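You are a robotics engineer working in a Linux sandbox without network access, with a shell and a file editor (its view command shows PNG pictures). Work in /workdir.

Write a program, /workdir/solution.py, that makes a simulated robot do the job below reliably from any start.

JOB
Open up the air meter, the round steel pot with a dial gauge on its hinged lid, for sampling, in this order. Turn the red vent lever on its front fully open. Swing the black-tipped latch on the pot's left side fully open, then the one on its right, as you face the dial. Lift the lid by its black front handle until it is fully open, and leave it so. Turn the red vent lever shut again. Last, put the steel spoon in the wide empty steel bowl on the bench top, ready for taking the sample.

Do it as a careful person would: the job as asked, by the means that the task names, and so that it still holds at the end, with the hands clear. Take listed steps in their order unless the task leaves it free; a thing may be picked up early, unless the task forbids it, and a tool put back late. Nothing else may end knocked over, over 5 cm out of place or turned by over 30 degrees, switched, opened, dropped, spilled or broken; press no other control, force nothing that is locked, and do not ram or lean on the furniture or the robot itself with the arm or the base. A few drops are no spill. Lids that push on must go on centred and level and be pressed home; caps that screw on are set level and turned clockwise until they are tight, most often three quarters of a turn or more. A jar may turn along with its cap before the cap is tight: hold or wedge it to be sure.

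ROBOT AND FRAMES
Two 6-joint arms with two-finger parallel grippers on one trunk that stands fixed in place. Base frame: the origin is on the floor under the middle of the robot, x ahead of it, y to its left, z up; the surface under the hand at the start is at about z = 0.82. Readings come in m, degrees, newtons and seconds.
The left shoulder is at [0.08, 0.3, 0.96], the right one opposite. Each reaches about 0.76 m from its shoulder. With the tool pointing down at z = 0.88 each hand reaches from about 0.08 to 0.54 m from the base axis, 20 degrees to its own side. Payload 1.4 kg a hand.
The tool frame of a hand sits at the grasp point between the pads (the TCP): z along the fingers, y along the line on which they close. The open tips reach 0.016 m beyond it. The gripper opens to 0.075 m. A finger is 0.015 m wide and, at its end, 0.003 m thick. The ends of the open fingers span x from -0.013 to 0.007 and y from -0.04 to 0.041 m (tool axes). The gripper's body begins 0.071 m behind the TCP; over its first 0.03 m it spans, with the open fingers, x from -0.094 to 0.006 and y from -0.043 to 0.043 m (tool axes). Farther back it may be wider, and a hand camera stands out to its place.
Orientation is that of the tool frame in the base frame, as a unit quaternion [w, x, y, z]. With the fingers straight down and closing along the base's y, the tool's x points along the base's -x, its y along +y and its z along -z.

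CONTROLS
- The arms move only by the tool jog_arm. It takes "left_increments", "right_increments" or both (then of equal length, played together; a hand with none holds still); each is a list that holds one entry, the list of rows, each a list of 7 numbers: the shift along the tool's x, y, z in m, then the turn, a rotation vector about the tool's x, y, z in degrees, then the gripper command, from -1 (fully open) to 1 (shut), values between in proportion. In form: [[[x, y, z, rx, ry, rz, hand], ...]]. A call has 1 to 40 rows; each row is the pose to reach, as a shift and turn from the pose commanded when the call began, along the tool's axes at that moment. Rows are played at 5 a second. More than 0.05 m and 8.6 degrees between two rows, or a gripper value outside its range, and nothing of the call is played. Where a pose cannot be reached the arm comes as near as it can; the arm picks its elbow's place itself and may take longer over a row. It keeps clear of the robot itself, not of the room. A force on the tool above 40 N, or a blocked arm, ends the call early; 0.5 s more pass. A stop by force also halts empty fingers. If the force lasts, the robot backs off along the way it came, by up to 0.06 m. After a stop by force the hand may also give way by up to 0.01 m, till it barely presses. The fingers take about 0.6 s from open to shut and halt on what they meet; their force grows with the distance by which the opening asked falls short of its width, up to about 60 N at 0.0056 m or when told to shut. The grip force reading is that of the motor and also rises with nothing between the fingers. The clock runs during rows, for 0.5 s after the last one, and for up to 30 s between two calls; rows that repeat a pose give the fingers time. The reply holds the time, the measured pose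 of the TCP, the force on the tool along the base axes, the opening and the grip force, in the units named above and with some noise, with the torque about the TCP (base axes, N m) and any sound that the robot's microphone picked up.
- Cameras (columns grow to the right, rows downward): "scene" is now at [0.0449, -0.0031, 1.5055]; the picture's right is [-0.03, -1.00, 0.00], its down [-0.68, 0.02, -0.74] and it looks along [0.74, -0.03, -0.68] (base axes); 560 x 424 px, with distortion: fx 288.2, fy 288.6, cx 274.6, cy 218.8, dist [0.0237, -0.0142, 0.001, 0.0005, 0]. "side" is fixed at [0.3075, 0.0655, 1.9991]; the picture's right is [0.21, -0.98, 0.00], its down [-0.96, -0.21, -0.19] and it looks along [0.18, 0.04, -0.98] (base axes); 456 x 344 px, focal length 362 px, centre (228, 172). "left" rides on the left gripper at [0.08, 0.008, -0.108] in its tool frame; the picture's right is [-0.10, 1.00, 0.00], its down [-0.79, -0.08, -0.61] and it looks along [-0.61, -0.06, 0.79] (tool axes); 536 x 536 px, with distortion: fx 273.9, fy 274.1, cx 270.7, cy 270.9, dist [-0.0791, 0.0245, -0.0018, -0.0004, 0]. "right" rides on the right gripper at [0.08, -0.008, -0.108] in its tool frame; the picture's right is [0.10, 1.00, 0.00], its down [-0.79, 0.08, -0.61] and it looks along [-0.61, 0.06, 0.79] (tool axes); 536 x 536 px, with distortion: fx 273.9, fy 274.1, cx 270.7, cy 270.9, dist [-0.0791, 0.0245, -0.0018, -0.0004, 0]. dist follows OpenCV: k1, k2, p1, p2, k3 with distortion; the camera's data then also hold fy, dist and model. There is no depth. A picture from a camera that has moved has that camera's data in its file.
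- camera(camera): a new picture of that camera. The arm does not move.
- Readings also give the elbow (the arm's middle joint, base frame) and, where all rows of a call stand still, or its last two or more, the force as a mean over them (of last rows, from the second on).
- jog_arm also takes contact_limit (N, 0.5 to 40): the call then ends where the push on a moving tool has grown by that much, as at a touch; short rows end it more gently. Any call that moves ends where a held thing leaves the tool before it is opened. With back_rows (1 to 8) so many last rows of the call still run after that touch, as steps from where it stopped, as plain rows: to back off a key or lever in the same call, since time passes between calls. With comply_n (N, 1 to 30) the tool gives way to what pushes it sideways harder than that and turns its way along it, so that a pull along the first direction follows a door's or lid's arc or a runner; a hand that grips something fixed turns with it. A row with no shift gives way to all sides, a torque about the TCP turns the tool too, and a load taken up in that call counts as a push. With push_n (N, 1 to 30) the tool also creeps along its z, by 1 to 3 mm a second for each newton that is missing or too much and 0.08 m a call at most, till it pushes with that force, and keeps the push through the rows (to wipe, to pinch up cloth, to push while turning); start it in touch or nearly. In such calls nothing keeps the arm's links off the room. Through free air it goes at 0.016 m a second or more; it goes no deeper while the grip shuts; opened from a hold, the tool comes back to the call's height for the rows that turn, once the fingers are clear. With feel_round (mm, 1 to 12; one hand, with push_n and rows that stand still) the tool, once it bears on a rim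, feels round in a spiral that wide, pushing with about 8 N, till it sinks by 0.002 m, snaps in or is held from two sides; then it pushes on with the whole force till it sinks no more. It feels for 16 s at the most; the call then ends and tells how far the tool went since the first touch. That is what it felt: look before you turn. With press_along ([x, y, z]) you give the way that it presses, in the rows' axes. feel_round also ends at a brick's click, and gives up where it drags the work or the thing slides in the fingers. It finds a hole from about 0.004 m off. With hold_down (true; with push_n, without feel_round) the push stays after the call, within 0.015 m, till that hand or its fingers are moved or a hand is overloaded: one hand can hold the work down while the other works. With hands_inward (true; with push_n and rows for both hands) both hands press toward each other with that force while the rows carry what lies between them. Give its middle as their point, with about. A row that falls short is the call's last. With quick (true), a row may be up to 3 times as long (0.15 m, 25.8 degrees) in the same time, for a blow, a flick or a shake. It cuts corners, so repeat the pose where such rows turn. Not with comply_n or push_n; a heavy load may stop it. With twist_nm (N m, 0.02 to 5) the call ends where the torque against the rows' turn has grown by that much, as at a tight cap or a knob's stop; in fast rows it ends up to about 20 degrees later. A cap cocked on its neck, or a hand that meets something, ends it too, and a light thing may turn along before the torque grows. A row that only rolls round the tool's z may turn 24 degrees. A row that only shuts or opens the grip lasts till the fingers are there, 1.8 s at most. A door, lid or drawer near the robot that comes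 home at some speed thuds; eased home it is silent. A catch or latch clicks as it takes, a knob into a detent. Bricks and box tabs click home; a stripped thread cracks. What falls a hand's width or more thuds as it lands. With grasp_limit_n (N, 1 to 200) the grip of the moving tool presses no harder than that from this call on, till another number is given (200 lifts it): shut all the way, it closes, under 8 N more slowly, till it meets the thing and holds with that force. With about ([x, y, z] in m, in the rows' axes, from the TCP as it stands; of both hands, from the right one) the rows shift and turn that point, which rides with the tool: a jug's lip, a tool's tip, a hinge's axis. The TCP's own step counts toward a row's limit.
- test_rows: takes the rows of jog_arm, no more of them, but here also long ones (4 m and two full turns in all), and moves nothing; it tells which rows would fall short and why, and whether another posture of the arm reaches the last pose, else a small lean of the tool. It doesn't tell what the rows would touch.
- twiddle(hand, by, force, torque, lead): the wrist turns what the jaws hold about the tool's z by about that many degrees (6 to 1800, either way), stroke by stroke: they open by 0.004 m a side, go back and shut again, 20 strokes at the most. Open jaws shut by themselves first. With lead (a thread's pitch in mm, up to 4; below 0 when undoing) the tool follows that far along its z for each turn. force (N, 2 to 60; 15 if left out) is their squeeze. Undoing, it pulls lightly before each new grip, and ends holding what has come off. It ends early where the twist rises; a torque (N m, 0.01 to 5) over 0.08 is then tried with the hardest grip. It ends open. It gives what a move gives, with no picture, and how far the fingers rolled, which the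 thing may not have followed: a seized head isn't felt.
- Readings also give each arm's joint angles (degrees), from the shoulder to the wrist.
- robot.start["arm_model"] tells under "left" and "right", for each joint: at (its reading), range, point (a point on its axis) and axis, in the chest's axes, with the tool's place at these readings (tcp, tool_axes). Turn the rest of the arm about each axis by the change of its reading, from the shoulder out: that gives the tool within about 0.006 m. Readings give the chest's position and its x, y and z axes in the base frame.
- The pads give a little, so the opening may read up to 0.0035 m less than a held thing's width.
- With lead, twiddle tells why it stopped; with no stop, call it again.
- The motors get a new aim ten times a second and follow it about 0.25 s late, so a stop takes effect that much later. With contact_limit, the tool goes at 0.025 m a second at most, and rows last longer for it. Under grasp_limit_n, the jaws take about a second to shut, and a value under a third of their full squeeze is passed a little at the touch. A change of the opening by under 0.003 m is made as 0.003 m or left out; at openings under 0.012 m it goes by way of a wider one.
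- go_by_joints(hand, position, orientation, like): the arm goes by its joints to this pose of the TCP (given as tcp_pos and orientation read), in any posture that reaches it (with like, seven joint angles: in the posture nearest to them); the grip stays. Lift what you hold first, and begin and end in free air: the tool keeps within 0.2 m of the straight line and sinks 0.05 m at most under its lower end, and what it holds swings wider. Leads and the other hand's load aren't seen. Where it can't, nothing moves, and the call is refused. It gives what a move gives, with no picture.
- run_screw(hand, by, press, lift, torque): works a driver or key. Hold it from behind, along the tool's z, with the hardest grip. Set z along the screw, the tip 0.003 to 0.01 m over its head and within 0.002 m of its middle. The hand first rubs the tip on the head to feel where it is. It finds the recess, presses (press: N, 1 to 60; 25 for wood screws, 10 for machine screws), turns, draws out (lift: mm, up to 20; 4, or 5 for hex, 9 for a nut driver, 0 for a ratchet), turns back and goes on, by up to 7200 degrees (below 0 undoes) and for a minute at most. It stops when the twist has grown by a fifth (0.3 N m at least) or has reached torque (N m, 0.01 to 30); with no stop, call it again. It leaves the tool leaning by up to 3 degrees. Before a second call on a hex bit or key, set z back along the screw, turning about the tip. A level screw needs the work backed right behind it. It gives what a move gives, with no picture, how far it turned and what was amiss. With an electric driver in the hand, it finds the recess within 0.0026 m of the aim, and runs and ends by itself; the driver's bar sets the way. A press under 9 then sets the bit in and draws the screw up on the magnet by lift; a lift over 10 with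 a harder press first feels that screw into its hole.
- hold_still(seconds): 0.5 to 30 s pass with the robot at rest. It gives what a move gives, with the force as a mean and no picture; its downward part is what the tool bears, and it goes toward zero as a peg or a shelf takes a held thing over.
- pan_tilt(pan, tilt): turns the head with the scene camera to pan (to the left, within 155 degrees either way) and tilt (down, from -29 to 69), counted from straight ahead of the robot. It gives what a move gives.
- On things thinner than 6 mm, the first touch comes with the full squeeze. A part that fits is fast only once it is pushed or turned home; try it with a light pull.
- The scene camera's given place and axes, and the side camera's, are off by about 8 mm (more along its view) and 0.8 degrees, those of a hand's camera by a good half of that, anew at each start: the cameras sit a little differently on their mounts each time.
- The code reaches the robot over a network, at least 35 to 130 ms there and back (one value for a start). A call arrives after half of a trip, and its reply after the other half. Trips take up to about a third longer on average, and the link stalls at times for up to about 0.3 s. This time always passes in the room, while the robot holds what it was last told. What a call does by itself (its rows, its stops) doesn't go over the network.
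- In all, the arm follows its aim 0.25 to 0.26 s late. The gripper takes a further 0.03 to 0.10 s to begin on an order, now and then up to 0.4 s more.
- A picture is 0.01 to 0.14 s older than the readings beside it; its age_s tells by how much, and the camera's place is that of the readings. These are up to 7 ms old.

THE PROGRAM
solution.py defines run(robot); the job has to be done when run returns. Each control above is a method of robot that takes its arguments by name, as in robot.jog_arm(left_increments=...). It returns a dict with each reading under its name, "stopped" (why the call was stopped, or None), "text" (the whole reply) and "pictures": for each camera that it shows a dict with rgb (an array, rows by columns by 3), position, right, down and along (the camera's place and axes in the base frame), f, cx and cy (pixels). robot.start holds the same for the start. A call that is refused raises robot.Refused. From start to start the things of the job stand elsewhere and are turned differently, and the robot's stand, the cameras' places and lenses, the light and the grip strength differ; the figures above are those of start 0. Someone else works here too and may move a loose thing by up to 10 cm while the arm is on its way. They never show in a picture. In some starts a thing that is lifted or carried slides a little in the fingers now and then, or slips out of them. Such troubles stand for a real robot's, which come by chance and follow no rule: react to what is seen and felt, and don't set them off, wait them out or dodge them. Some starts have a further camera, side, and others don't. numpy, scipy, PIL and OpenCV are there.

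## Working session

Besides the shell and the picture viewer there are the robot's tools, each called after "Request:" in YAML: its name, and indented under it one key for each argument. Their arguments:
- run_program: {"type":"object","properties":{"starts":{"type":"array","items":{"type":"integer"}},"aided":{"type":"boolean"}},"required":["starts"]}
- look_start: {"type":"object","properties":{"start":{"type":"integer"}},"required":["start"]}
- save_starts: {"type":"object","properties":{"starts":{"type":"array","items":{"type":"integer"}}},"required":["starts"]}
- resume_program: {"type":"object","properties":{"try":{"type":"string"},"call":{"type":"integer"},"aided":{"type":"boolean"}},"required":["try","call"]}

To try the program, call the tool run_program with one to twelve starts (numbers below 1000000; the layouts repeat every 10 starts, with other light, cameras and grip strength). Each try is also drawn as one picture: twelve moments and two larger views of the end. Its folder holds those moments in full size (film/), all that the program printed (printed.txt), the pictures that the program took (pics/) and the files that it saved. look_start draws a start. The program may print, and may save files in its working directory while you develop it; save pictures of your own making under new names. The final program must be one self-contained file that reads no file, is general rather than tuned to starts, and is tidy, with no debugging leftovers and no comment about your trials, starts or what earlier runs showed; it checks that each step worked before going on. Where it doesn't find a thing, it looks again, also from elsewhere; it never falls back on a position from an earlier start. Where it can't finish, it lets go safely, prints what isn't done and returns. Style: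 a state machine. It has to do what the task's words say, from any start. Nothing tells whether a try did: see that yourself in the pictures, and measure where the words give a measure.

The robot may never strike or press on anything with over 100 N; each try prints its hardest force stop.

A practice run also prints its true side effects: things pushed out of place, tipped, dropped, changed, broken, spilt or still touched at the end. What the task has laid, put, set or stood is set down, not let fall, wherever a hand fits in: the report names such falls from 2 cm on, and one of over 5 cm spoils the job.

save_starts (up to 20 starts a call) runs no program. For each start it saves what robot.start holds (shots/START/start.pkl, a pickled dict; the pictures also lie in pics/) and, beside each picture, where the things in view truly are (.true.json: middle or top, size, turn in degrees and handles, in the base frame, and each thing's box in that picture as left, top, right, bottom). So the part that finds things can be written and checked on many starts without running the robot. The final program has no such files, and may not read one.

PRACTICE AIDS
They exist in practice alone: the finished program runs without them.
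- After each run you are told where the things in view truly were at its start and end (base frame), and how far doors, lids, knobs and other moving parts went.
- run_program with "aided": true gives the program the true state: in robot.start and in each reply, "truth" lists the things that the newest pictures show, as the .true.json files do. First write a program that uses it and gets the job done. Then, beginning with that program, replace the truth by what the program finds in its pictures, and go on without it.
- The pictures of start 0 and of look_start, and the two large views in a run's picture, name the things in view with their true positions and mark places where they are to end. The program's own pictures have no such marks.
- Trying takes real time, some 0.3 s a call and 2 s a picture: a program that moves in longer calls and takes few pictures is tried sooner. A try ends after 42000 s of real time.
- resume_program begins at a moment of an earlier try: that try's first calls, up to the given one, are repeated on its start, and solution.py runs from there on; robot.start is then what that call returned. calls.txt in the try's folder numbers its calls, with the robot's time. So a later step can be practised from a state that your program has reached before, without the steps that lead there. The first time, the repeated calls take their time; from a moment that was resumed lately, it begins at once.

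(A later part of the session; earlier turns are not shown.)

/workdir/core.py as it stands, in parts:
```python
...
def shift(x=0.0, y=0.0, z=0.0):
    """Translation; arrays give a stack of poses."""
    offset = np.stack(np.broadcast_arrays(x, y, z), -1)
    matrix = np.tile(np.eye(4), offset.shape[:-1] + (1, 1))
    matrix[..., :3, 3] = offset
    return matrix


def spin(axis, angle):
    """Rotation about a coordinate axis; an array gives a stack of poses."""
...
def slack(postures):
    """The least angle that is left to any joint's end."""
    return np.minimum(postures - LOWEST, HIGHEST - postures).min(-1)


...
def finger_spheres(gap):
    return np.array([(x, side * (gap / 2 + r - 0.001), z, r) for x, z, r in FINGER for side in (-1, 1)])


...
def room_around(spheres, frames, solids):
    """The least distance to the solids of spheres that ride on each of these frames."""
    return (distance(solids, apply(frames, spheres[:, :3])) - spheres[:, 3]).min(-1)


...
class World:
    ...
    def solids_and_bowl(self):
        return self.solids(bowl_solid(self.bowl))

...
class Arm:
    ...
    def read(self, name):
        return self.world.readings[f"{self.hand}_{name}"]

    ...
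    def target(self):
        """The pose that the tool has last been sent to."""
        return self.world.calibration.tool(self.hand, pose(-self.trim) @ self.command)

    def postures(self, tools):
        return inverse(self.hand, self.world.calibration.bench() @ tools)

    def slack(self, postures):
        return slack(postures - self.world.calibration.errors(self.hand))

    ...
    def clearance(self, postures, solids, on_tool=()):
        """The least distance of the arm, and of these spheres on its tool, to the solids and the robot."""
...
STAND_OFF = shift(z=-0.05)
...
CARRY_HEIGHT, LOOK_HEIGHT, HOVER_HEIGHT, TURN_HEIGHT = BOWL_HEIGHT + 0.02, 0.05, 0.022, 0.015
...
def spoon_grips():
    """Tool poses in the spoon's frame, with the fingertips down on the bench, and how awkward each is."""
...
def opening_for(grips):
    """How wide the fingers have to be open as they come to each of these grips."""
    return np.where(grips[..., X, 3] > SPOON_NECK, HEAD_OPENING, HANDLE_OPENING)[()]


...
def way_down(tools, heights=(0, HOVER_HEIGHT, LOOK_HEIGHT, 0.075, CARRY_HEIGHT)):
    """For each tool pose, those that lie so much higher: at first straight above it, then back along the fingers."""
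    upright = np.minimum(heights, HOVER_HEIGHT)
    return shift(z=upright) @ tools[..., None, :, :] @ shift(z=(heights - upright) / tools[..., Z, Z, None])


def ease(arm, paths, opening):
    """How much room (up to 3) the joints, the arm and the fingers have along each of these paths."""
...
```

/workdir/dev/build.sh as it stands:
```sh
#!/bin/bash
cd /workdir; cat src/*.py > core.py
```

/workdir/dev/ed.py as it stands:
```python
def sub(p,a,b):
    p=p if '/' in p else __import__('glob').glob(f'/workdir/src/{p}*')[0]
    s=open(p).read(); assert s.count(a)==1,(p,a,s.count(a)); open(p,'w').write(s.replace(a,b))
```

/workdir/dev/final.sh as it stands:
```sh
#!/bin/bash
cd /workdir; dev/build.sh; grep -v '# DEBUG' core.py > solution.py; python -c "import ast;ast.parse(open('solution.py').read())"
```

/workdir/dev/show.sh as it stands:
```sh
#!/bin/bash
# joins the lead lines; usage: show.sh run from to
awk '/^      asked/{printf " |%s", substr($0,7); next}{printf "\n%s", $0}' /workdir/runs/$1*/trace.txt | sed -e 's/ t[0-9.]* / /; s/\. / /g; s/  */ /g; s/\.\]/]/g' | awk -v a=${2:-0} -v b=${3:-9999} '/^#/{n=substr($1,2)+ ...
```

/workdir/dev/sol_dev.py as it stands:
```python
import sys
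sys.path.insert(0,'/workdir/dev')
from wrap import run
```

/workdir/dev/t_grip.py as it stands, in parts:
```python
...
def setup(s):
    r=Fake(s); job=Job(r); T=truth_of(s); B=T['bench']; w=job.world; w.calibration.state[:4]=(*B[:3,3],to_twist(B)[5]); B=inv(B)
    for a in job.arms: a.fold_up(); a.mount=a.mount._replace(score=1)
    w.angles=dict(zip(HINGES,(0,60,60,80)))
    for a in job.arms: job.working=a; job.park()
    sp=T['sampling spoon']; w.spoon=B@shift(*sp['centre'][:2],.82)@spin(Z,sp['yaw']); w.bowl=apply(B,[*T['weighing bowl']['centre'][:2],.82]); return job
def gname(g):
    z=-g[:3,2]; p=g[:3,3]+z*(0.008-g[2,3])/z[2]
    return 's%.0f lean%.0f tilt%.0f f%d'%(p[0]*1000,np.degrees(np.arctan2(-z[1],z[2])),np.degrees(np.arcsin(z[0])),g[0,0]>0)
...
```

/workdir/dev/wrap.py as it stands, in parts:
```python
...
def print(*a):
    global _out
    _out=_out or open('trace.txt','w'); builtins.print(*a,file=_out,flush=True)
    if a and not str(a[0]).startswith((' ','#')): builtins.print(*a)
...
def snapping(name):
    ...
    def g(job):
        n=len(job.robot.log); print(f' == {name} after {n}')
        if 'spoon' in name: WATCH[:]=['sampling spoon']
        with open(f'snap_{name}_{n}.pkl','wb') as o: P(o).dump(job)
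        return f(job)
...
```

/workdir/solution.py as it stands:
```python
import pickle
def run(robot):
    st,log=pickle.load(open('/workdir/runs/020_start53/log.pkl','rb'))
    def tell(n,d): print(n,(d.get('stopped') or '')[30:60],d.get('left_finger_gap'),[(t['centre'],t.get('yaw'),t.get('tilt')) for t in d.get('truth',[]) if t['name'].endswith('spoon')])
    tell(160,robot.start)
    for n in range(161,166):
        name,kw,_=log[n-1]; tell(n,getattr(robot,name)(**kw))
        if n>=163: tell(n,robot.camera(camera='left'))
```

```bash
cd /workdir/dev && cat > d11.py <<'E'
from t_grip import *
job=setup(3); w=job.world; arm=job.arms[0]
grips,awk=spoon_grips()
for x,y,a in [(18,-196,168),(26,-223,176),(37,-202,178),(55,-190,177)]:
    P=shift(x/1e3,y/1e3)@spin(Z,a); paths=way_down(P@grips); q=arm.postures(paths); sp=arm.slack(q)
    print(x,y,a)
    for k in np.argsort(-sp.min(1))[:6]:
        S=w.solids_and_bowl()
        print('  ',gname(grips[k]),sp[k].round(),q[k,0].round(),(arm.clearance(q[k],S+[BENCH])*1000).round(),(room_around(finger_spheres(opening_for(grips[k])),paths[k],S)*1000).round())
E
python d11.py
```

```text
18 -196 168
   s58 lean12 tilt45 f1 [50. 48. 56. 62. 67.] [ 21.  47.  82.   5.   0. -17.] [5. 5. 4. 2. 4.] [-4. -8. -4. -3. -8.]
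   s58 lean0 tilt45 f1 [45. 43. 51. 56. 60.] [ 17.  49.  77.  10.  11. -11.] [11. 14. 30. 25. 37.] [-3. -8. 22. 19. 20.]
   s58 lean-12 tilt45 f1 [41. 39. 46. 51. 54.] [14. 52. 73. 14. 22. -6.] [16. 18. 53. 60. 75.] [ 3. -4. 32. 46. 57.]
   s6 lean40 tilt45 f1 [37. 36. 50. 57. 54.] [ 29.  59.  69.  -2. -24. -34.] [-51. -51. -61. -71. -45.] [ -3.  -3. -40. -66. -49.]
   s59 lean12 tilt36 f1 [34. 32. 38. 42. 46.] [ 22.  53.  66.  23.  -3. -16.] [-11.  -3.  -1.  -3. -17.] [  1. -13.  -4.  -9. -11.]
   s7 lean25 tilt45 f1 [32. 31. 43. 51. 58.] [ 25.  58.  64.   8. -12. -24.] [-22. -31. -32. -40. -21.] [ 12.   4. -12. -28. -28.]
26 -223 176
   s58 lean12 tilt45 f1 [40. 38. 47. 54. 59.] [ 16.  52.  72.  10.  10. -26.] [12.  8. 40. 33. 40.] [11. -7. 22. 31. 25.]
   s6 lean40 tilt45 f1 [35. 34. 50. 61. 67.] [ 24.  60.  67.  -4. -14. -41.] [-11. -17. -30. -38. -31.] [ 20.  14. -12. -31. -35.]
   s58 lean0 tilt45 f1 [31. 28. 37. 42. 47.] [ 13.  57.  63.  19.  19. -21.] [15.  9. 39. 62. 73.] [12. -6. 20. 51. 57.]
   s7 lean25 tilt45 f1 [26. 24. 39. 48. 56.] [ 21.  61.  58.  10.  -2. -31.] [ -5. -15.   3.  -4. -13.] [ 20.   3. -12.   5.  -1.]
   s-15 lean40 tilt45 f1 [25. 23. 42. 55. 64.] [ 25.  66.  57.   2. -14. -40.] [-22. -30. -36. -50. -45.] [ 25.  25. -11. -37. -49.]
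   s59 lean12 tilt36 f1 [23. 20. 28. 34. 38.] [ 17.  59.  55.  29.   5. -26.] [ -1. -10.  15.  21.  20.] [15. -4.  2. 19. 12.]
37 -202 178
   s58 lean12 tilt45 f1 [40. 38. 47. 53. 58.] [ 18.  53.  72.  10.  10. -26.] [-0.  1. 21. 16. 22.] [  1. -14.  11.  14.   7.]
   s6 lean40 tilt45 f1 [35. 34. 50. 61. 67.] [ 26.  60.  67.  -3. -14. -41.] [-30. -30. -48. -56. -43.] [  2.   2. -31. -51. -49.]
   s58 lean0 tilt45 f1 [30. 28. 36. 42. 46.] [ 15.  57.  62.  20.  19. -21.] [ 1.  0. 30. 42. 54.] [  2. -15.  16.  32.  37.]
   s7 lean25 tilt45 f1 [25. 24. 38. 48. 56.] [ 23.  62.  57.  11.  -2. -31.] [-14. -15. -18. -24. -21.] [ 18.  13. -13. -15. -21.]
   s-15 lean40 tilt45 f1 [24. 23. 42. 54. 64.] [ 27.  66.  56.   2. -14. -40.] [-42. -42. -51. -69. -45.] [  9.   9. -29. -57. -49.]
   s59 lean12 tilt36 f1 [23. 19. 28. 33. 37.] [ 19.  59.  55.  29.   5. -26.] [-12. -18.   9.   5.   0.] [  5. -13. -12.   5.  -4.]
55 -190 177
   s58 lean12 tilt45 f1 [35. 33. 43. 50. 55.] [ 20.  55.  67.  12.   7. -24.] [-20. -16.   1.  -0.  -1.] [ -3. -10.  -6.  -6.  -8.]
   s6 lean40 tilt45 f1 [27. 25. 44. 55. 64.] [ 28.  64.  59.   1. -16. -39.] [-51. -51. -61. -71. -45.] [  0.   0. -39. -67. -55.]
   s58 lean0 tilt45 f1 [26. 23. 33. 39. 44.] [ 17.  59.  58.  21.  17. -18.] [-15. -18.  12.  22.  33.] [-3. -8. -1. 17. 16.]
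   s7 lean25 tilt45 f1 [17. 15. 32. 42. 51.] [ 25.  66.  49.  15.  -5. -29.] [-34. -35. -32. -42. -23.] [ 14.  14. -10. -29. -28.]
   s58 lean-12 tilt45 f1 [15. 11. 22. 28. 32.] [ 14.  65.  47.  30.  27. -13.] [ -7. -14.  14.  40.  72.] [  1. -12.   9.  33.  54.]
   s59 lean12 tilt36 f1 [15. 11. 21. 28. 32.] [ 22.  63.  47.  32.   3. -23.] [-18. -18.  -2.  -5. -17.] [  5.  -6. -11. -10. -14.]
```

```bash
cd /workdir && PYTHONPATH=dev python - <<'E'
from ed import sub
sub('i_','''        on_the_way = ease(arm, moves[None, move] @ grips[grip], opening_for(grips[grip]) - PLAY)[0]
        if merit[move, grip] + on_the_way > -np.inf:
''','''        path = shift(z=TURN_HEIGHT) @ moves[move] @ grips[grip]
        if merit[move, grip] + ease(arm, path[None], opening_for(grips[grip]) - PLAY)[0] > -np.inf:
''')
E
cat dev/res.sh; ls runs/020_start53/snap_take*155*; dev/res.sh runs/020_start53/snap_take_spoon_155.pkl; cat solution.py; grep -n '^155\|^ *155' runs/020_start53/calls.txt
```

```text
#!/bin/bash
# usage: res.sh runs/NNN_startS/snap_x_N.pkl  -> writes a solution.py that resumes from that snapshot
cat > /workdir/solution.py <<F
import sys
sys.path.insert(0,'/workdir/dev')
import wrap
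$2
def run(robot): wrap.run(robot,snap='/workdir/$1')
F
runs/020_start53/snap_take_spoon_155.pkl
import sys
sys.path.insert(0,'/workdir/dev')
import wrap

def run(robot): wrap.run(robot,snap='/workdir/runs/020_start53/snap_take_spoon_155.pkl')
155:155 257.3 s camera
```

```bash
cd /workdir && dev/build.sh && echo ok
```

```text
ok
```

Request:
resume_program:
  try: "020_start53"
  call: 155

```text
start 53: the program ran to its end; ended at 362 s after 45 calls; force stops 0; side effects: none; picture: runs/022_start53/film.png
truly, at the start (base frame, m): air content meter petcock middle [0.415, 0.557, 0.983], turned to 0.0 degrees (shut 0.0, open 90.0); air content meter left clamp middle [0.422, 0.752, 1.016], turned to 0.0 degrees (shut 0.0, open 60.0); air content meter right clamp middle [0.611, 0.563, 1.016], turned to 0.0 degrees (shut 0.0, open 60.0); air content meter lid middle [0.515, 0.654, 1.082], turned to -0.0 degrees (shut 0.0, open 80.0); sampling spoon middle [0.614, 0.497, 0.829], turned -139.0 degrees; weighing bowl middle [0.765, 0.277, 0.86], turned -45.0 degrees; rag middle [0.356, 0.865, 0.826], its own corners [[0.316, 0.896, 0.821], [0.304, 0.795, 0.821], [0.383, 0.785, 0.821], [0.445, 0.907, 0.821]], 68% lying open; air content meter main valve button middle [0.442, 0.675, 1.095], slid to -0.0 (shut 0.0, open 0.004); island south first drawer middle [0.486, 0.627, 0.673], slid to 0.0 (shut 0.0, open 0.26)
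truly, at the end (base frame, m): air content meter petcock middle [0.415, 0.557, 0.983], turned to -0.0 degrees (shut 0.0, open 90.0); air content meter left clamp middle [0.387, 0.787, 0.969], turned to 60.0 degrees (shut 0.0, open 60.0); air content meter right clamp middle [0.646, 0.528, 0.969], turned to 60.0 degrees (shut 0.0, open 60.0); air content meter lid middle [0.613, 0.752, 1.194], turned to 80.0 degrees (shut 0.0, open 80.0); sampling spoon middle [0.792, 0.272, 0.874], turned 168.0 degrees; weighing bowl middle [0.763, 0.276, 0.86], turned -45.0 degrees
truly, parts that move: air content meter petcock turns from 0 (shut) to 90 (open) degrees: 0 at the start, 0 to 90 on the way, -0 at the end; air content meter left clamp turns from 0 (shut) to 60 (open) degrees: 0 at the start, 0 to 60 on the way, 60 at the end; air content meter right clamp turns from 0 (shut) to 60 (open) degrees: 0 at the start, 0 to 60 on the way, 60 at the end; air content meter lid turns from 0 (shut) to 80 (open) degrees: -0 at the start, -0 to 80 on the way, 80 at the end; air content meter main valve button slides from 0 (shut) to 4 (open) mm: -0 at the start, -0 to -0 on the way, -0 at the end; island south first drawer slides from 0 (shut) to 260 (open) mm: 0 at the start, 0 to 0 on the way, 0 at the end; air content meter pump lever turns from -28 (shut) to 0 (open) degrees: -28 at the start, -28 to -28 on the way, -28 at the end; flow table plate slides from 0 (shut) to 12 (open) mm: -0 at the start, -0 to -0 on the way, -0 at the end
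The air meter is open, its vent is shut and the spoon is in the bowl.
```

```bash
cd /workdir && dev/show.sh 022_start53 155 200 | grep -v 'view\|search_bowl' | cut -c1-150; dev/res.sh runs/020_start53/snap_take_spoon_155.pkl "import core, numpy as np
_g=core.spoon_grips
def sg():
    g,a=_g(); return g, a-1.0*(core.opening_for(g)>0.05)
core.spoon_grips=sg"
```

```text
#156 open_to l p[-198 -335 213] e[-2 6 4] r[-0 -0 -0] F[-1 1 0] gap49.8/0 
#157 travel l p[-136 -180 112] e[1 -2 -5] r[0 1 -1] F[5 -4 0] gap49.8/0 
 search_spoon 0.56 [ -39 -183] 178 (2.6s)
#159 glide l p[-84 -190 68] e[-0 -3 3] r[-0 0 -1] F[-6 5 -1] gap49.8/0 
 search_spoon 0.51 [ -39 -182] 177 (2.5s)
#161 open_to l p[-83 -189 69] e[0 -2 4] r[-0 -0 -0] F[-5 4 -1] gap33.8/0 
#162 glide l p[-57 -182 40] e[-3 0 3] r[0 0 0] F[-10 7 1] gap33.8/0 
#163 settle l p[-55 -181 37] e[-4 1 2] r[0 0 0] F[-7 4 1] gap33.8/0 
#164 touch_down l p[-50 -184 18] e[11 -5 25] r[-1 -4 1] F[-3 1 6] gap33.8/0 
#165 grasp l p[-50 -185 16] e[11 -6 23] r[-2 -3 0] F[-6 4 4] gap6.2/41 
 == turn_spoon after 165
#166 glide l p[-54 -182 19] e[-2 -0 -9] r[0 1 -0] F[-2 1 -1] gap6.2/42 
#167 turn_spoon l p[-90 -166 19] e[-2 -1 -9] r[0 1 0] F[6 -4 -2] gap6.2/42 
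#168 glide l p[-88 -166 16] e[1 -1 4] r[-0 -0 0] F[-1 -1 1] gap6.2/42 
#169 open_to l p[-84 -163 19] e[5 3 6] r[0 -1 0] F[0 1 2] gap34.2/0 
#170 glide l p[-159 -131 113] e[4 -1 -0] r[-0 -0 -0] F[5 -2 2] gap34.2/0 
 == take_spoon after 170
 plan_spoon 4.2 left s-14 lean-25 tilt27 f1 None (0.6s)
#171 open_to l p[-161 -130 111] e[2 -0 -3] r[0 0 0] F[3 -2 -1] gap50.2/0 
#172 travel l p[-131 -185 121] e[1 -1 4] r[-1 -0 -0] F[1 0 0] gap50.2/0 
 search_spoon 0.56 [ -85 -173] 146 (2.6s)
#174 glide l p[-101 -183 71] e[-2 -1 4] r[-0 0 -0] F[-4 3 0] gap50.2/0 
 search_spoon 0.52 [ -81 -172] 145 (2.6s)
#176 open_to l p[-100 -184 70] e[-1 -1 4] r[-0 0 -0] F[-3 2 1] gap34.2/0 
#177 glide l p[-75 -181 43] e[-0 -1 4] r[-0 -0 0] F[0 -1 1] gap34.2/0 
#178 settle l p[-73 -182 43] e[2 -2 8] r[-0 -1 0] F[2 -2 3] gap34.2/0 
#179 settle l p[-76 -180 34] e[2 -2 2] r[-0 -0 0] F[6 -5 0] gap34.2/0 
#180 settle l p[-77 -179 33] e[0 -1 -3] r[0 0 0] F[-3 2 -2] gap34.2/0 
#181 touch_down l p[-75 -180 22] e[10 -4 25] r[-1 -3 0] F[2 -2 6] gap34.2/0 
#182 grasp l p[-77 -181 18] e[9 -5 21] r[-1 -3 0] F[1 -1 4] gap7.6/38 
 == lay_spoon after 182
#183 glide l p[-76 -164 106] e[-1 -1 -9] r[0 1 0] F[-9 5 -4] gap7.6/38 
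#184 travel l p[-91 -450 198] e[1 3 6] r[0 -0 1] F[0 0 1] gap7.6/38 
#186 face 
 refind_meter 0.79 lid 80.0->80.0 [-3.3 -1 11.1] [-0.4 -0.3 -0.3] (1.6s)
#188 glide l p[-90 -452 121] e[2 1 4] r[0 0 0] F[1 -0 1] gap7.2/36 
#189 settle l p[-91 -453 118] e[2 2 5] r[0 -0 0] F[3 -4 0] gap7.2/36 
#191 glide l p[-90 -454 95] e[3 1 7] r[0 -0 0] F[2 -4 1] gap7.2/37 
#192 open_to l p[-90 -453 95] e[3 2 8] r[0 -0 0] F[-1 3 -1] gap20.4/0 
#193 glide l p[-122 -417 87] e[2 0 -12] r[1 1 0] F[5 -6 -2] gap20.4/0 
#194 glide l p[-91 -453 195] e[2 1 7] r[-1 -1 -0] F[-8 10 -2] gap20.4/0 
 == check_bowl after 194
#195 travel l p[-214 -317 247] e[2 -3 -8] r[0 0 -0] F[6 -6 3] gap20.4/0 
#196 open_to l p[-214 -317 247] e[3 -2 -8] r[0 0 -0] F[-1 0 -2] gap75.0/0 
 == check_meter after 197
#198 travel l p[-374 191 203] e[2 -0 1] r[0 0 -0] F[2 -1 2] gap75.0/0 
#199 face 
 refind_meter 0.79 lid 80.0->80.0 [-0.1 0.5 12.3] [-0.4 -0.5 -0.1] (1.6s)
The air meter is open, its vent is shut and the spoon is in the bowl.
```

Request:
resume_program:
  try: "020_start53"
  call: 155
  aided: true

```text
start 53: the program ran to its end; ended at 363 s after 45 calls; force stops 0; side effects: none; picture: runs/023_start53/film.png
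truly, at the start (base frame, m): air content meter petcock middle [0.415, 0.557, 0.983], turned to 0.0 degrees (shut 0.0, open 90.0); air content meter left clamp middle [0.422, 0.752, 1.016], turned to 0.0 degrees (shut 0.0, open 60.0); air content meter right clamp middle [0.611, 0.563, 1.016], turned to 0.0 degrees (shut 0.0, open 60.0); air content meter lid middle [0.515, 0.654, 1.082], turned to -0.0 degrees (shut 0.0, open 80.0); sampling spoon middle [0.614, 0.497, 0.829], turned -139.0 degrees; weighing bowl middle [0.765, 0.277, 0.86], turned -45.0 degrees; rag middle [0.356, 0.865, 0.826], its own corners [[0.316, 0.896, 0.821], [0.304, 0.795, 0.821], [0.383, 0.785, 0.821], [0.445, 0.907, 0.821]], 68% lying open; air content meter main valve button middle [0.442, 0.675, 1.095], slid to -0.0 (shut 0.0, open 0.004); island south first drawer middle [0.486, 0.627, 0.673], slid to 0.0 (shut 0.0, open 0.26)
truly, at the end (base frame, m): air content meter petcock middle [0.415, 0.557, 0.983], turned to -0.0 degrees (shut 0.0, open 90.0); air content meter left clamp middle [0.387, 0.787, 0.969], turned to 60.0 degrees (shut 0.0, open 60.0); air content meter right clamp middle [0.646, 0.528, 0.969], turned to 60.0 degrees (shut 0.0, open 60.0); air content meter lid middle [0.613, 0.752, 1.194], turned to 80.0 degrees (shut 0.0, open 80.0); sampling spoon middle [0.795, 0.275, 0.874], turned 164.0 degrees; weighing bowl middle [0.763, 0.277, 0.86], turned -45.0 degrees
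truly, parts that move: air content meter petcock turns from 0 (shut) to 90 (open) degrees: 0 at the start, 0 to 0 on the way, -0 at the end; air content meter left clamp turns from 0 (shut) to 60 (open) degrees: 0 at the start, 0 to 60 on the way, 60 at the end; air content meter right clamp turns from 0 (shut) to 60 (open) degrees: 0 at the start, 0 to 60 on the way, 60 at the end; air content meter lid turns from 0 (shut) to 80 (open) degrees: -0 at the start, -0 to 80 on the way, 80 at the end; air content meter main valve button slides from 0 (shut) to 4 (open) mm: -0 at the start, -0 to -0 on the way, -0 at the end; island south first drawer slides from 0 (shut) to 260 (open) mm: 0 at the start, 0 to 0 on the way, 0 at the end; island south second drawer slides from 0 (shut) to 260 (open) mm: 0 at the start, 0 to 0 on the way, 0 at the end; drop-hammer tester hammer slides from -45 (shut) to 300 (open) mm: 299 at the start, 299 to 299 on the way, 299 at the end
The air meter is open, its vent is shut and the spoon is in the bowl.
```

```bash
cd /workdir && dev/show.sh 023_start53 155 195 | grep -v 'view\|search_bowl' | cut -c1-170
```

```text
#156 open_to l p[-198 -335 212] e[-2 6 3] r[-0 -0 -0] F[-1 1 -0] gap49.8/0 T spoon=[0.614, 0.497, 0.829]/-139.0/0 
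#157 travel l p[-146 -180 120] e[0 -2 2] r[-0 -0 -1] F[2 -1 1] gap49.8/0 T spoon=[0.614, 0.497, 0.829]/-139.0/0 
 search_spoon 0.55 [ -40 -181] 177 (2.8s)
#159 glide l p[-121 -186 70] e[-2 -1 4] r[-0 0 -1] F[-10 8 -2] gap49.8/0 T spoon=[0.614, 0.497, 0.829]/-139.0/0 
 search_spoon 0.54 [ -39 -181] 177 (2.7s)
#161 open_to l p[-122 -187 71] e[-2 -3 4] r[-1 -0 -1] F[-0 -0 -1] gap64.0/0 T spoon=[0.614, 0.497, 0.829]/-139.0/0 
#162 glide l p[-106 -178 42] e[-3 0 3] r[0 0 0] F[-5 4 -1] gap64.0/0 T spoon=[0.614, 0.497, 0.829]/-139.0/0 
#163 settle l p[-103 -178 40] e[-2 0 5] r[0 -0 -0] F[-7 5 -1] gap64.0/0 T spoon=[0.614, 0.497, 0.829]/-139.0/0 
#164 touch_down l p[-98 -180 22] e[9 -4 23] r[-1 -3 0] F[0 -0 5] gap63.8/0 T spoon=[0.614, 0.497, 0.829]/-139.0/0 
#165 grasp l p[-99 -182 19] e[9 -6 21] r[-2 -3 -0] F[-3 2 4] gap37.2/30 T spoon=[0.615, 0.497, 0.829]/-138.0/1 
 == turn_spoon after 165
#166 glide l p[-103 -178 26] e[-2 -0 -2] r[0 1 -0] F[-7 5 -3] gap37.2/30 T spoon=[0.61, 0.496, 0.835]/-139.0/0 
#167 turn_spoon l p[-119 -164 21] e[-2 0 -8] r[1 1 0] F[9 -6 -1] gap37.2/29 T spoon=[0.603, 0.452, 0.83]/172.0/1 
#168 glide l p[-115 -164 19] e[1 -0 6] r[0 -0 0] F[5 -4 4] gap37.2/30 T spoon=[0.607, 0.454, 0.831]/172.0/1 
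#169 open_to l p[-109 -161 23] e[7 3 10] r[1 -1 1] F[1 0 1] gap64.2/0 T spoon=[0.607, 0.454, 0.829]/172.0/0 
#170 glide l p[-154 -140 105] e[1 1 -10] r[1 1 0] F[4 -1 -2] gap64.2/0 T spoon=[0.607, 0.454, 0.829]/172.0/0 
 == take_spoon after 170
 plan_spoon 4.5 left s-14 lean-12 tilt27 f1 None (0.7s)
#171 open_to l p[-155 -140 105] e[0 1 -10] r[1 1 0] F[0 0 -2] gap49.2/0 T spoon=[0.607, 0.454, 0.829]/172.0/0 
#172 travel l p[-113 -200 122] e[1 -0 5] r[-1 -0 -0] F[-6 5 -2] gap49.2/0 T spoon=[0.607, 0.454, 0.829]/172.0/0 
 search_spoon 0.57 [ -79 -211] 127 (2.5s)
#174 glide l p[-91 -211 70] e[-2 0 3] r[-0 0 0] F[-5 4 -1] gap49.2/0 T spoon=[0.607, 0.454, 0.829]/172.0/0 
 search_spoon 0.56 [ -80 -208] 128 (2.6s)
#176 open_to l p[-88 -212 71] e[1 -1 4] r[-0 -0 0] F[-0 0 1] gap34.2/0 T spoon=[0.607, 0.454, 0.829]/172.0/0 
#177 glide l p[-73 -218 43] e[2 -2 4] r[-0 -0 -0] F[4 -3 1] gap34.2/0 T spoon=[0.607, 0.454, 0.829]/172.0/0 
#178 settle l p[-76 -217 32] e[2 -2 -2] r[0 0 -1] F[6 -3 0] gap34.2/0 T spoon=[0.607, 0.454, 0.829]/172.0/0 
#179 settle l p[-78 -215 32] e[-1 -0 -9] r[0 1 -0] F[-2 1 -1] gap34.2/0 T spoon=[0.607, 0.454, 0.829]/172.0/0 
#180 settle l p[-74 -218 47] e[1 -2 -1] r[-0 0 -0] F[-7 5 -4] gap34.2/0 T spoon=[0.607, 0.454, 0.829]/172.0/0 
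#181 touch_down l p[-78 -215 19] e[5 -3 12] r[-1 -2 -0] F[-1 1 2] gap34.0/0 T spoon=[0.607, 0.454, 0.829]/172.0/0 
#182 grasp l p[-80 -214 17] e[3 -2 10] r[-1 -1 -0] F[3 -2 2] gap7.0/39 T spoon=[0.607, 0.452, 0.829]/172.0/13 
 == lay_spoon after 182
#183 glide l p[-95 -195 115] e[-1 -1 -12] r[1 1 0] F[1 -2 -2] gap7.0/39 T spoon=[0.583, 0.456, 0.925]/172.0/13 
#184 travel l p[-92 -452 192] e[-1 2 1] r[1 1 -0] F[-11 12 -3] gap7.0/39 T spoon=[0.775, 0.278, 1.002]/162.0/52 
#186 face T spoon=[0.775, 0.278, 1.002]/162.0/52 
 refind_meter 0.78 lid 80.0->80.0 [-2.7 -1.1 10.9] [-0.4 -0.3 -0.3] (1.6s)
#188 glide l p[-90 -454 120] e[1 0 5] r[0 0 -0] F[1 -1 2] gap7.0/39 T spoon=[0.779, 0.279, 0.93]/162.0/52 
#189 settle l p[-90 -453 116] e[1 1 5] r[0 0 -0] F[-0 -0 2] gap7.0/39 T spoon=[0.779, 0.279, 0.926]/162.0/52 
#191 glide l p[-90 -453 91] e[1 1 5] r[0 -0 -0] F[0 1 1] gap7.0/39 T spoon=[0.778, 0.279, 0.901]/162.0/52 
#192 open_to l p[-89 -454 92] e[2 1 7] r[-0 -0 -0] F[0 -0 2] gap20.0/0 T spoon=[0.797, 0.276, 0.874]/164.0/33 
#193 glide l p[-120 -416 85] e[3 1 -12] r[1 1 0] F[7 -8 -2] gap20.0/0 T spoon=[0.795, 0.275, 0.874]/164.0/33 
#194 glide l p[-89 -452 192] e[2 2 5] r[-0 -0 -0] F[-10 12 -3] gap20.0/0 T spoon=[0.795, 0.275, 0.874]/164.0/33 
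 == check_bowl after 194
#195 travel l p[-215 -317 252] e[1 -2 -3] r[0 0 -0] F[3 -4 2] gap20.0/0 T spoon=[0.795, 0.275, 0.874]/164.0/33 
```

```bash
cd /workdir && sed -i "s/WATCH\[:\]=\['sampling spoon'\]/WATCH[:]=['sampling spoon','weighing bowl']/" dev/wrap.py; ls runs/020_start44/snap_*spoon*; dev/res.sh $(ls runs/020_start44/snap_take*|head -1); dev/show.sh 020_start44 166 185 | grep -v 'view' | cut -c1-170
```

```text
runs/020_start44/snap_find_spoon_155.pkl
runs/020_start44/snap_lay_spoon_170.pkl
runs/020_start44/snap_take_spoon_160.pkl
#166 open_to l p[-95 -235 66] e[-1 2 4] r[-0 0 -0] F[-3 2 1] gap33.7/0 
#167 glide l p[-85 -243 43] e[-2 4 4] r[0 0 1] F[-6 3 0] gap33.7/0 
#168 settle l p[-83 -247 38] e[-1 3 3] r[-0 0 0] F[-6 4 0] gap33.7/0 
#169 touch_down l p[-67 -256 21] e[10 -4 30] r[-2 -3 0] F[-2 2 6] gap33.7/0 
#170 grasp l p[-67 -256 15] e[10 -3 24] r[-2 -3 0] F[-7 4 4] gap2.0/33 
 == lay_spoon after 170
#171 glide l p[-93 -240 99] e[-2 0 -15] r[1 1 0] F[7 -5 -1] gap2.0/33 
#172 travel l p[-45 -445 202] e[-1 4 1] r[0 1 0] F[2 -3 1] gap2.0/34 
 search_bowl 0.40 [ -34 -463] 0 (0.2s)
#174 face 
 refind_meter 0.81 lid 80.0->80.0 [ 2.4 2.2 -16.6] [-0.3 -0.3 -0.5] (1.6s)
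 search_bowl 0.67 [ -51 -445] 0 (0.2s)
#176 glide l p[-45 -448 132] e[-1 1 7] r[-0 0 -0] F[2 -0 3] gap2.0/33 
#177 settle l p[-44 -448 122] e[-1 1 4] r[-0 1 -0] F[-0 1 2] gap2.0/33 
 search_bowl 0.00 None (0.0s)
#179 glide l p[-43 -450 103] e[1 -0 10] r[-1 -0 -0] F[-1 2 2] gap2.0/34 
#180 open_to l p[-42 -449 102] e[1 0 9] r[-1 -0 0] F[1 -2 1] gap20.1/0 
#181 glide l p[-78 -415 89] e[2 1 -9] r[0 1 -0] F[6 -6 -2] gap20.1/0 
#182 glide l p[-44 -449 202] e[-1 1 8] r[-1 -0 0] F[-10 10 -1] gap20.1/0 
 == check_bowl after 182
#183 travel l p[-153 -341 191] e[1 -1 -5] r[0 -0 -0] F[10 -10 4] gap20.1/0 
#184 open_to l p[-153 -341 193] e[1 -1 -3] r[1 -0 -0] F[-1 1 -0] gap74.6/0 
 search_bowl 0.75 [ -60 -439] 0 (0.2s)
 == check_meter after 185
```

Request:
resume_program:
  try: "020_start44"
  call: 160
  aided: true

```text
start 44: the program ran to its end; ended at 353 s after 28 calls; force stops 0; side effects: none; picture: runs/024_start44/film.png
truly, at the start (base frame, m): air content meter petcock middle [0.415, 0.557, 0.983], turned to 0.0 degrees (shut 0.0, open 90.0); air content meter left clamp middle [0.422, 0.752, 1.016], turned to 0.0 degrees (shut 0.0, open 60.0); air content meter right clamp middle [0.611, 0.563, 1.016], turned to 0.0 degrees (shut 0.0, open 60.0); air content meter lid middle [0.515, 0.654, 1.082], turned to -0.0 degrees (shut 0.0, open 80.0); sampling spoon middle [0.643, 0.419, 0.829], turned -128.0 degrees; weighing bowl middle [0.801, 0.31, 0.86], turned -137.0 degrees; rag middle [0.356, 0.865, 0.826], its own corners [[0.316, 0.896, 0.821], [0.304, 0.795, 0.821], [0.383, 0.785, 0.821], [0.445, 0.907, 0.821]], 68% lying open; air content meter main valve button middle [0.442, 0.675, 1.095], slid to -0.0 (shut 0.0, open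 0.004); island south first drawer middle [0.486, 0.627, 0.673], slid to 0.0 (shut 0.0, open 0.26); porous stone middle [0.472, 0.585, 0.655], turned -86.0 degrees; air content meter gauge needle middle [0.472, 0.62, 1.16], turned to -0.0 degrees (shut 0.0, open 270.0)
truly, at the end (base frame, m): air content meter petcock middle [0.415, 0.557, 0.983], turned to 0.0 degrees (shut 0.0, open 90.0); air content meter left clamp middle [0.387, 0.787, 0.969], turned to 60.0 degrees (shut 0.0, open 60.0); air content meter right clamp middle [0.646, 0.528, 0.969], turned to 60.0 degrees (shut 0.0, open 60.0); air content meter lid middle [0.613, 0.752, 1.194], turned to 80.0 degrees (shut 0.0, open 80.0); sampling spoon middle [0.812, 0.303, 0.867], turned 157.0 degrees; weighing bowl middle [0.793, 0.307, 0.86], turned -140.0 degrees
truly, parts that move: air content meter petcock turns from 0 (shut) to 90 (open) degrees: 0 at the start, 0 to 90 on the way, 0 at the end; air content meter left clamp turns from 0 (shut) to 60 (open) degrees: 0 at the start, 0 to 60 on the way, 60 at the end; air content meter right clamp turns from 0 (shut) to 60 (open) degrees: 0 at the start, 0 to 60 on the way, 60 at the end; air content meter lid turns from 0 (shut) to 80 (open) degrees: -0 at the start, -0 to 80 on the way, 80 at the end; air content meter main valve button slides from 0 (shut) to 4 (open) mm: -0 at the start, -0 to -0 on the way, -0 at the end; island south first drawer slides from 0 (shut) to 260 (open) mm: 0 at the start, 0 to 0 on the way, 0 at the end; air content meter gauge needle turns from 0 (shut) to 270 (open) degrees: -0 at the start, -0 to -0 on the way, -0 at the end; air content meter pump lever turns from -28 (shut) to 0 (open) degrees: -28 at the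 start, -28 to -28 on the way, -28 at the end
The air meter is open, its vent is shut and the spoon is in the bowl.
```

```bash
cd /workdir && dev/show.sh 024_start44 160 186 | grep -v 'view' | cut -c1-190; ls runs/024_start44/film runs/024_start44/pics
```

```text
#161 open_to l p[-159 -335 199] e[-0 1 3] r[-0 0 0] F[-5 6 -3] gap49.6/0 T spoon=[0.643, 0.419, 0.829]/-128.0/0 bowl=[0.801, 0.31, 0.86]/-137.0/0 
#162 travel l p[-118 -220 112] e[1 0 -6] r[1 0 -0] F[5 -3 1] gap49.6/0 T spoon=[0.643, 0.419, 0.829]/-128.0/0 bowl=[0.801, 0.31, 0.86]/-137.0/0 
 search_bowl 0.32 [ -65 -451] 0 (0.2s) |asked s 0.58 0.53 |asked s 0.47 0.53 |asked s 0.46 0.42 |asked s 0.29 0.33
 search_spoon 0.56 [ -75 -258] -171 (3.0s)
#164 glide l p[-85 -240 71] e[-1 4 4] r[0 0 -0] F[-5 4 -1] gap49.6/0 T spoon=[0.643, 0.419, 0.829]/-128.0/0 bowl=[0.801, 0.31, 0.86]/-137.0/0 
 search_bowl 0.17 [-133 -323] 0 (0.2s) |asked s 0.52 0.50 |asked s 0.44 0.49 |asked s 0.40 0.39 |asked s 0.24 0.32
 search_spoon 0.51 [ -74 -260] -172 (3.0s)
#166 open_to l p[-85 -240 70] e[-1 3 3] r[0 0 0] F[-5 3 -1] gap33.7/0 T spoon=[0.643, 0.419, 0.829]/-128.0/0 bowl=[0.801, 0.31, 0.86]/-137.0/0 
#167 glide l p[-65 -252 43] e[0 3 4] r[-0 -0 1] F[-10 6 -0] gap33.7/0 T spoon=[0.643, 0.419, 0.829]/-128.0/0 bowl=[0.801, 0.31, 0.86]/-137.0/0 
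#168 settle l p[-66 -256 39] e[0 3 5] r[-0 -0 0] F[-7 5 -2] gap33.7/0 T spoon=[0.643, 0.419, 0.829]/-128.0/0 bowl=[0.801, 0.31, 0.86]/-137.0/0 
#169 touch_down l p[-64 -257 21] e[12 -5 30] r[-2 -3 0] F[1 0 6] gap33.7/0 T spoon=[0.643, 0.419, 0.829]/-128.0/0 bowl=[0.801, 0.31, 0.86]/-137.0/0 
#170 grasp l p[-64 -256 17] e[11 -4 26] r[-2 -3 0] F[-3 2 4] gap2.0/33 T spoon=[0.641, 0.423, 0.833]/-139.0/62 bowl=[0.801, 0.31, 0.86]/-137.0/0 
 == lay_spoon after 170
#171 glide l p[-96 -228 103] e[-1 0 -11] r[1 1 0] F[-0 -0 -2] gap2.0/33 T spoon=[0.598, 0.417, 0.919]/-140.0/63 bowl=[0.801, 0.31, 0.86]/-137.0/0 
#172 travel l p[-46 -446 199] e[-2 2 -2] r[0 1 -0] F[-3 4 -0] gap2.0/32 T spoon=[0.794, 0.317, 1.005]/156.0/107 bowl=[0.801, 0.31, 0.86]/-137.0/0 
 search_bowl 0.41 [ -37 -466] 0 (0.2s)
#174 face T spoon=[0.794, 0.317, 1.005]/156.0/107 bowl=[0.801, 0.31, 0.86]/-137.0/0 
 refind_meter 0.81 lid 80.0->80.0 [ 2.3 2.5 -17.1] [-0.3 -0.3 -0.5] (1.9s)
 search_bowl 0.67 [ -50 -447] 0 (0.3s)
#176 glide l p[-45 -448 131] e[-1 0 6] r[-0 0 -0] F[-1 2 1] gap2.0/33 T spoon=[0.796, 0.317, 0.938]/156.0/107 bowl=[0.801, 0.31, 0.86]/-137.0/0 
#177 settle l p[-44 -448 125] e[-1 1 6] r[-0 1 -0] F[-3 4 1] gap2.0/33 T spoon=[0.797, 0.317, 0.931]/156.0/107 bowl=[0.801, 0.311, 0.86]/-137.0/0 
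 search_bowl 0.00 None (0.0s)
#179 glide l p[-43 -450 105] e[0 -0 11] r[-1 -0 0] F[3 -4 1] gap2.0/33 T spoon=[0.799, 0.317, 0.911]/155.0/108 bowl=[0.799, 0.311, 0.86]/-137.0/0 
#180 open_to l p[-42 -449 104] e[1 -0 11] r[-1 -0 -0] F[-3 3 1] gap20.1/0 T spoon=[0.818, 0.307, 0.867]/160.0/157 bowl=[0.799, 0.311, 0.86]/-137.0/0 
#181 glide l p[-78 -414 89] e[2 2 -10] r[0 1 -0] F[7 -5 -2] gap20.1/0 T spoon=[0.812, 0.303, 0.867]/157.0/157 bowl=[0.793, 0.307, 0.86]/-140.0/0 
#182 glide l p[-44 -448 201] e[-1 1 6] r[-1 -0 -0] F[-12 12 -2] gap20.1/0 T spoon=[0.812, 0.303, 0.867]/157.0/157 bowl=[0.793, 0.307, 0.86]/-140.0/0 
 == check_bowl after 182
#183 travel l p[-152 -342 190] e[2 -1 -6] r[0 -0 -0] F[11 -10 5] gap20.1/0 T spoon=[0.812, 0.303, 0.867]/157.0/157 bowl=[0.793, 0.307, 0.86]/-140.0/0 
#184 open_to l p[-153 -342 188] e[1 -1 -8] r[1 1 -0] F[3 -3 0] gap74.6/0 T spoon=[0.812, 0.303, 0.867]/157.0/157 bowl=[0.793, 0.307, 0.86]/-140.0/0 
 search_bowl 0.75 [ -48 -444] 0 (0.2s)
 == check_meter after 185
#186 travel l p[-372 196 204] e[3 1 2] r[1 -0 -0] F[1 -0 1] gap74.6/0 T spoon=[0.812, 0.303, 0.867]/157.0/157 bowl=[0.793, 0.307, 0.86]/-140.0/0 
runs/024_start44/film:
00_0s.png
01_20s.png
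02_42s.png
03_67s.png
04_85s.png
05_115s.png
06_137s.png
07_176s.png
08_208s.png
09_244s.png
10_328s.png
11_353s.png

runs/024_start44/pics:
192_left.json
192_left.png
196_left.json
196_left.png
198_left.json
198_left.png
207_left.json
207_left.png
209_scene.json
209_scene.png
212_left.json
212_left.png
219_left.json
219_left.png
223_scene.json
223_scene.png
```

View /workdir/runs/024_start44/film.png

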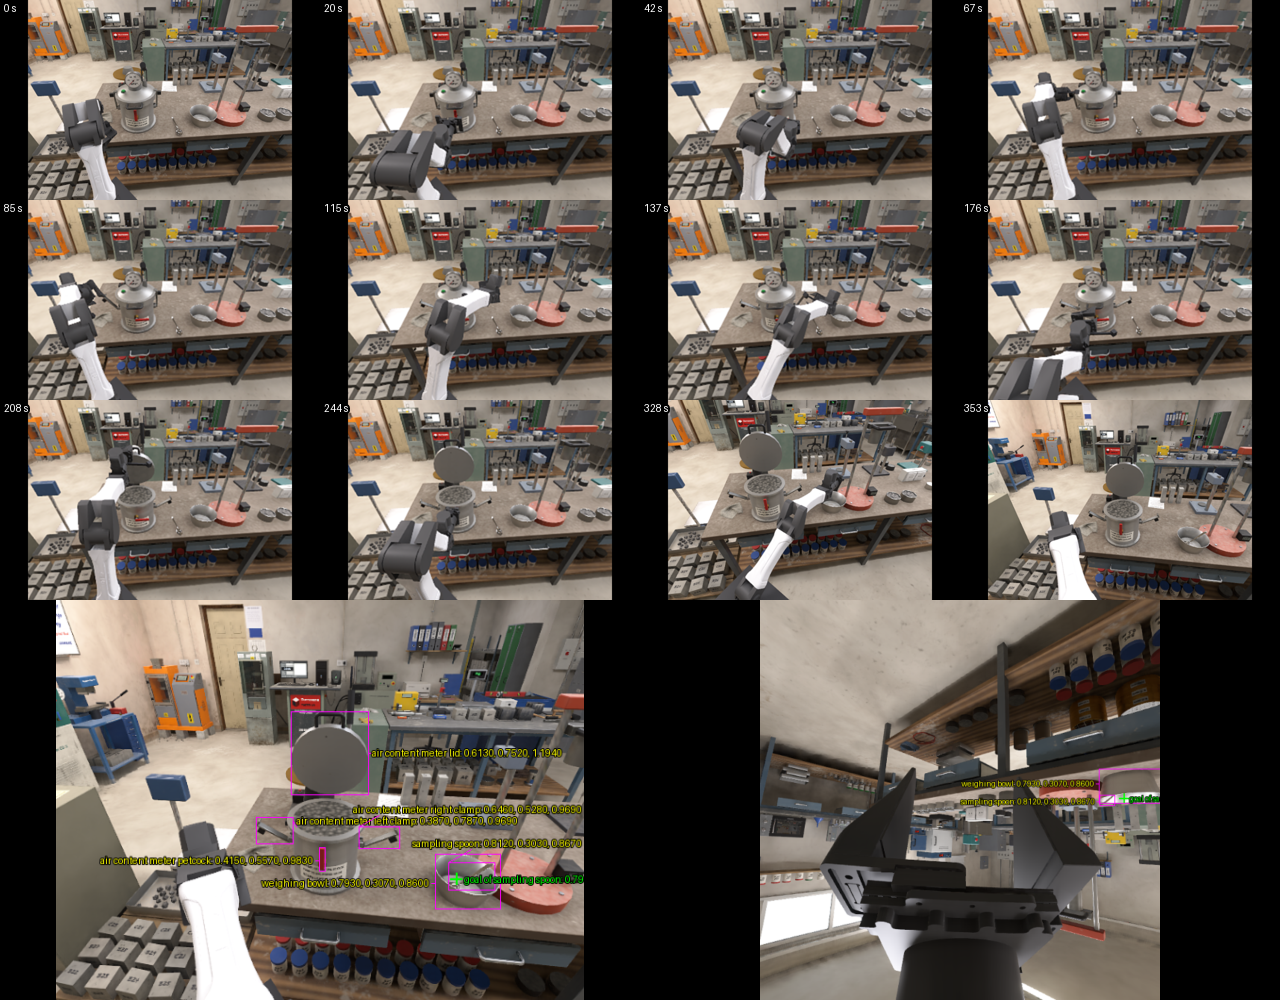

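```bash
cd /workdir && PYTHONPATH=dev python - <<'E'
from ed import sub
sub('j_','arm.way_out.insert(0, arm.target() @ STAND_OFF)','arm.way_out.insert(0, shift(z=HOVER_HEIGHT) @ arm.target() @ STAND_OFF)')
sub('i_','''    kept = np.argsort(np.where(room > 0.003, awkward - np.minimum(room / 0.012, 1), np.inf))[:max(np.sum(room > 0.003), 1)]
''','''    fitting = room > 0.003
    kept = np.argsort(np.where(fitting, awkward - np.minimum(room / 0.012, 1), np.inf))[:max(fitting.sum(), 1)]
''')
E
dev/final.sh; awk 'length>120{print FILENAME": "FNR": "length}' solution.py; python -m pyflakes solution.py 2>&1 | head; python - <<'E'
import ast,re
src=open('/workdir/solution.py').read(); t=ast.parse(src)
names=set()
for n in ast.walk(t):
    if isinstance(n,(ast.FunctionDef,ast.ClassDef)): names.add(n.name)
    if isinstance(n,ast.Name) and isinstance(n.ctx,ast.Store): names.add(n.id)
    if isinstance(n,ast.Attribute) and isinstance(n.ctx,ast.Store): names.add(n.attr)
print([n for n in names if len(re.findall(r'\b'+n+r'\b',src))<2])
for f in ast.walk(t):
    if isinstance(f,ast.FunctionDef):
        st={n.id for n in ast.walk(f) if isinstance(n,ast.Name) and isinstance(n.ctx,ast.Store)}|{a.arg for a in f.args.args}
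        ld={n.id for n in ast.walk(f) if isinstance(n,ast.Name) and isinstance(n.ctx,ast.Load)}
        if st-ld-{'_','self'}: print(f.name,st-ld)
E
wc solution.py
```

```text
python3.13: No module named pyflakes
[]
 1743 10236 85618 solution.py
```

```bash
cd /workdir && dev/build.sh; cp dev/sol_dev.py solution.py
```

```text
(no output)
```

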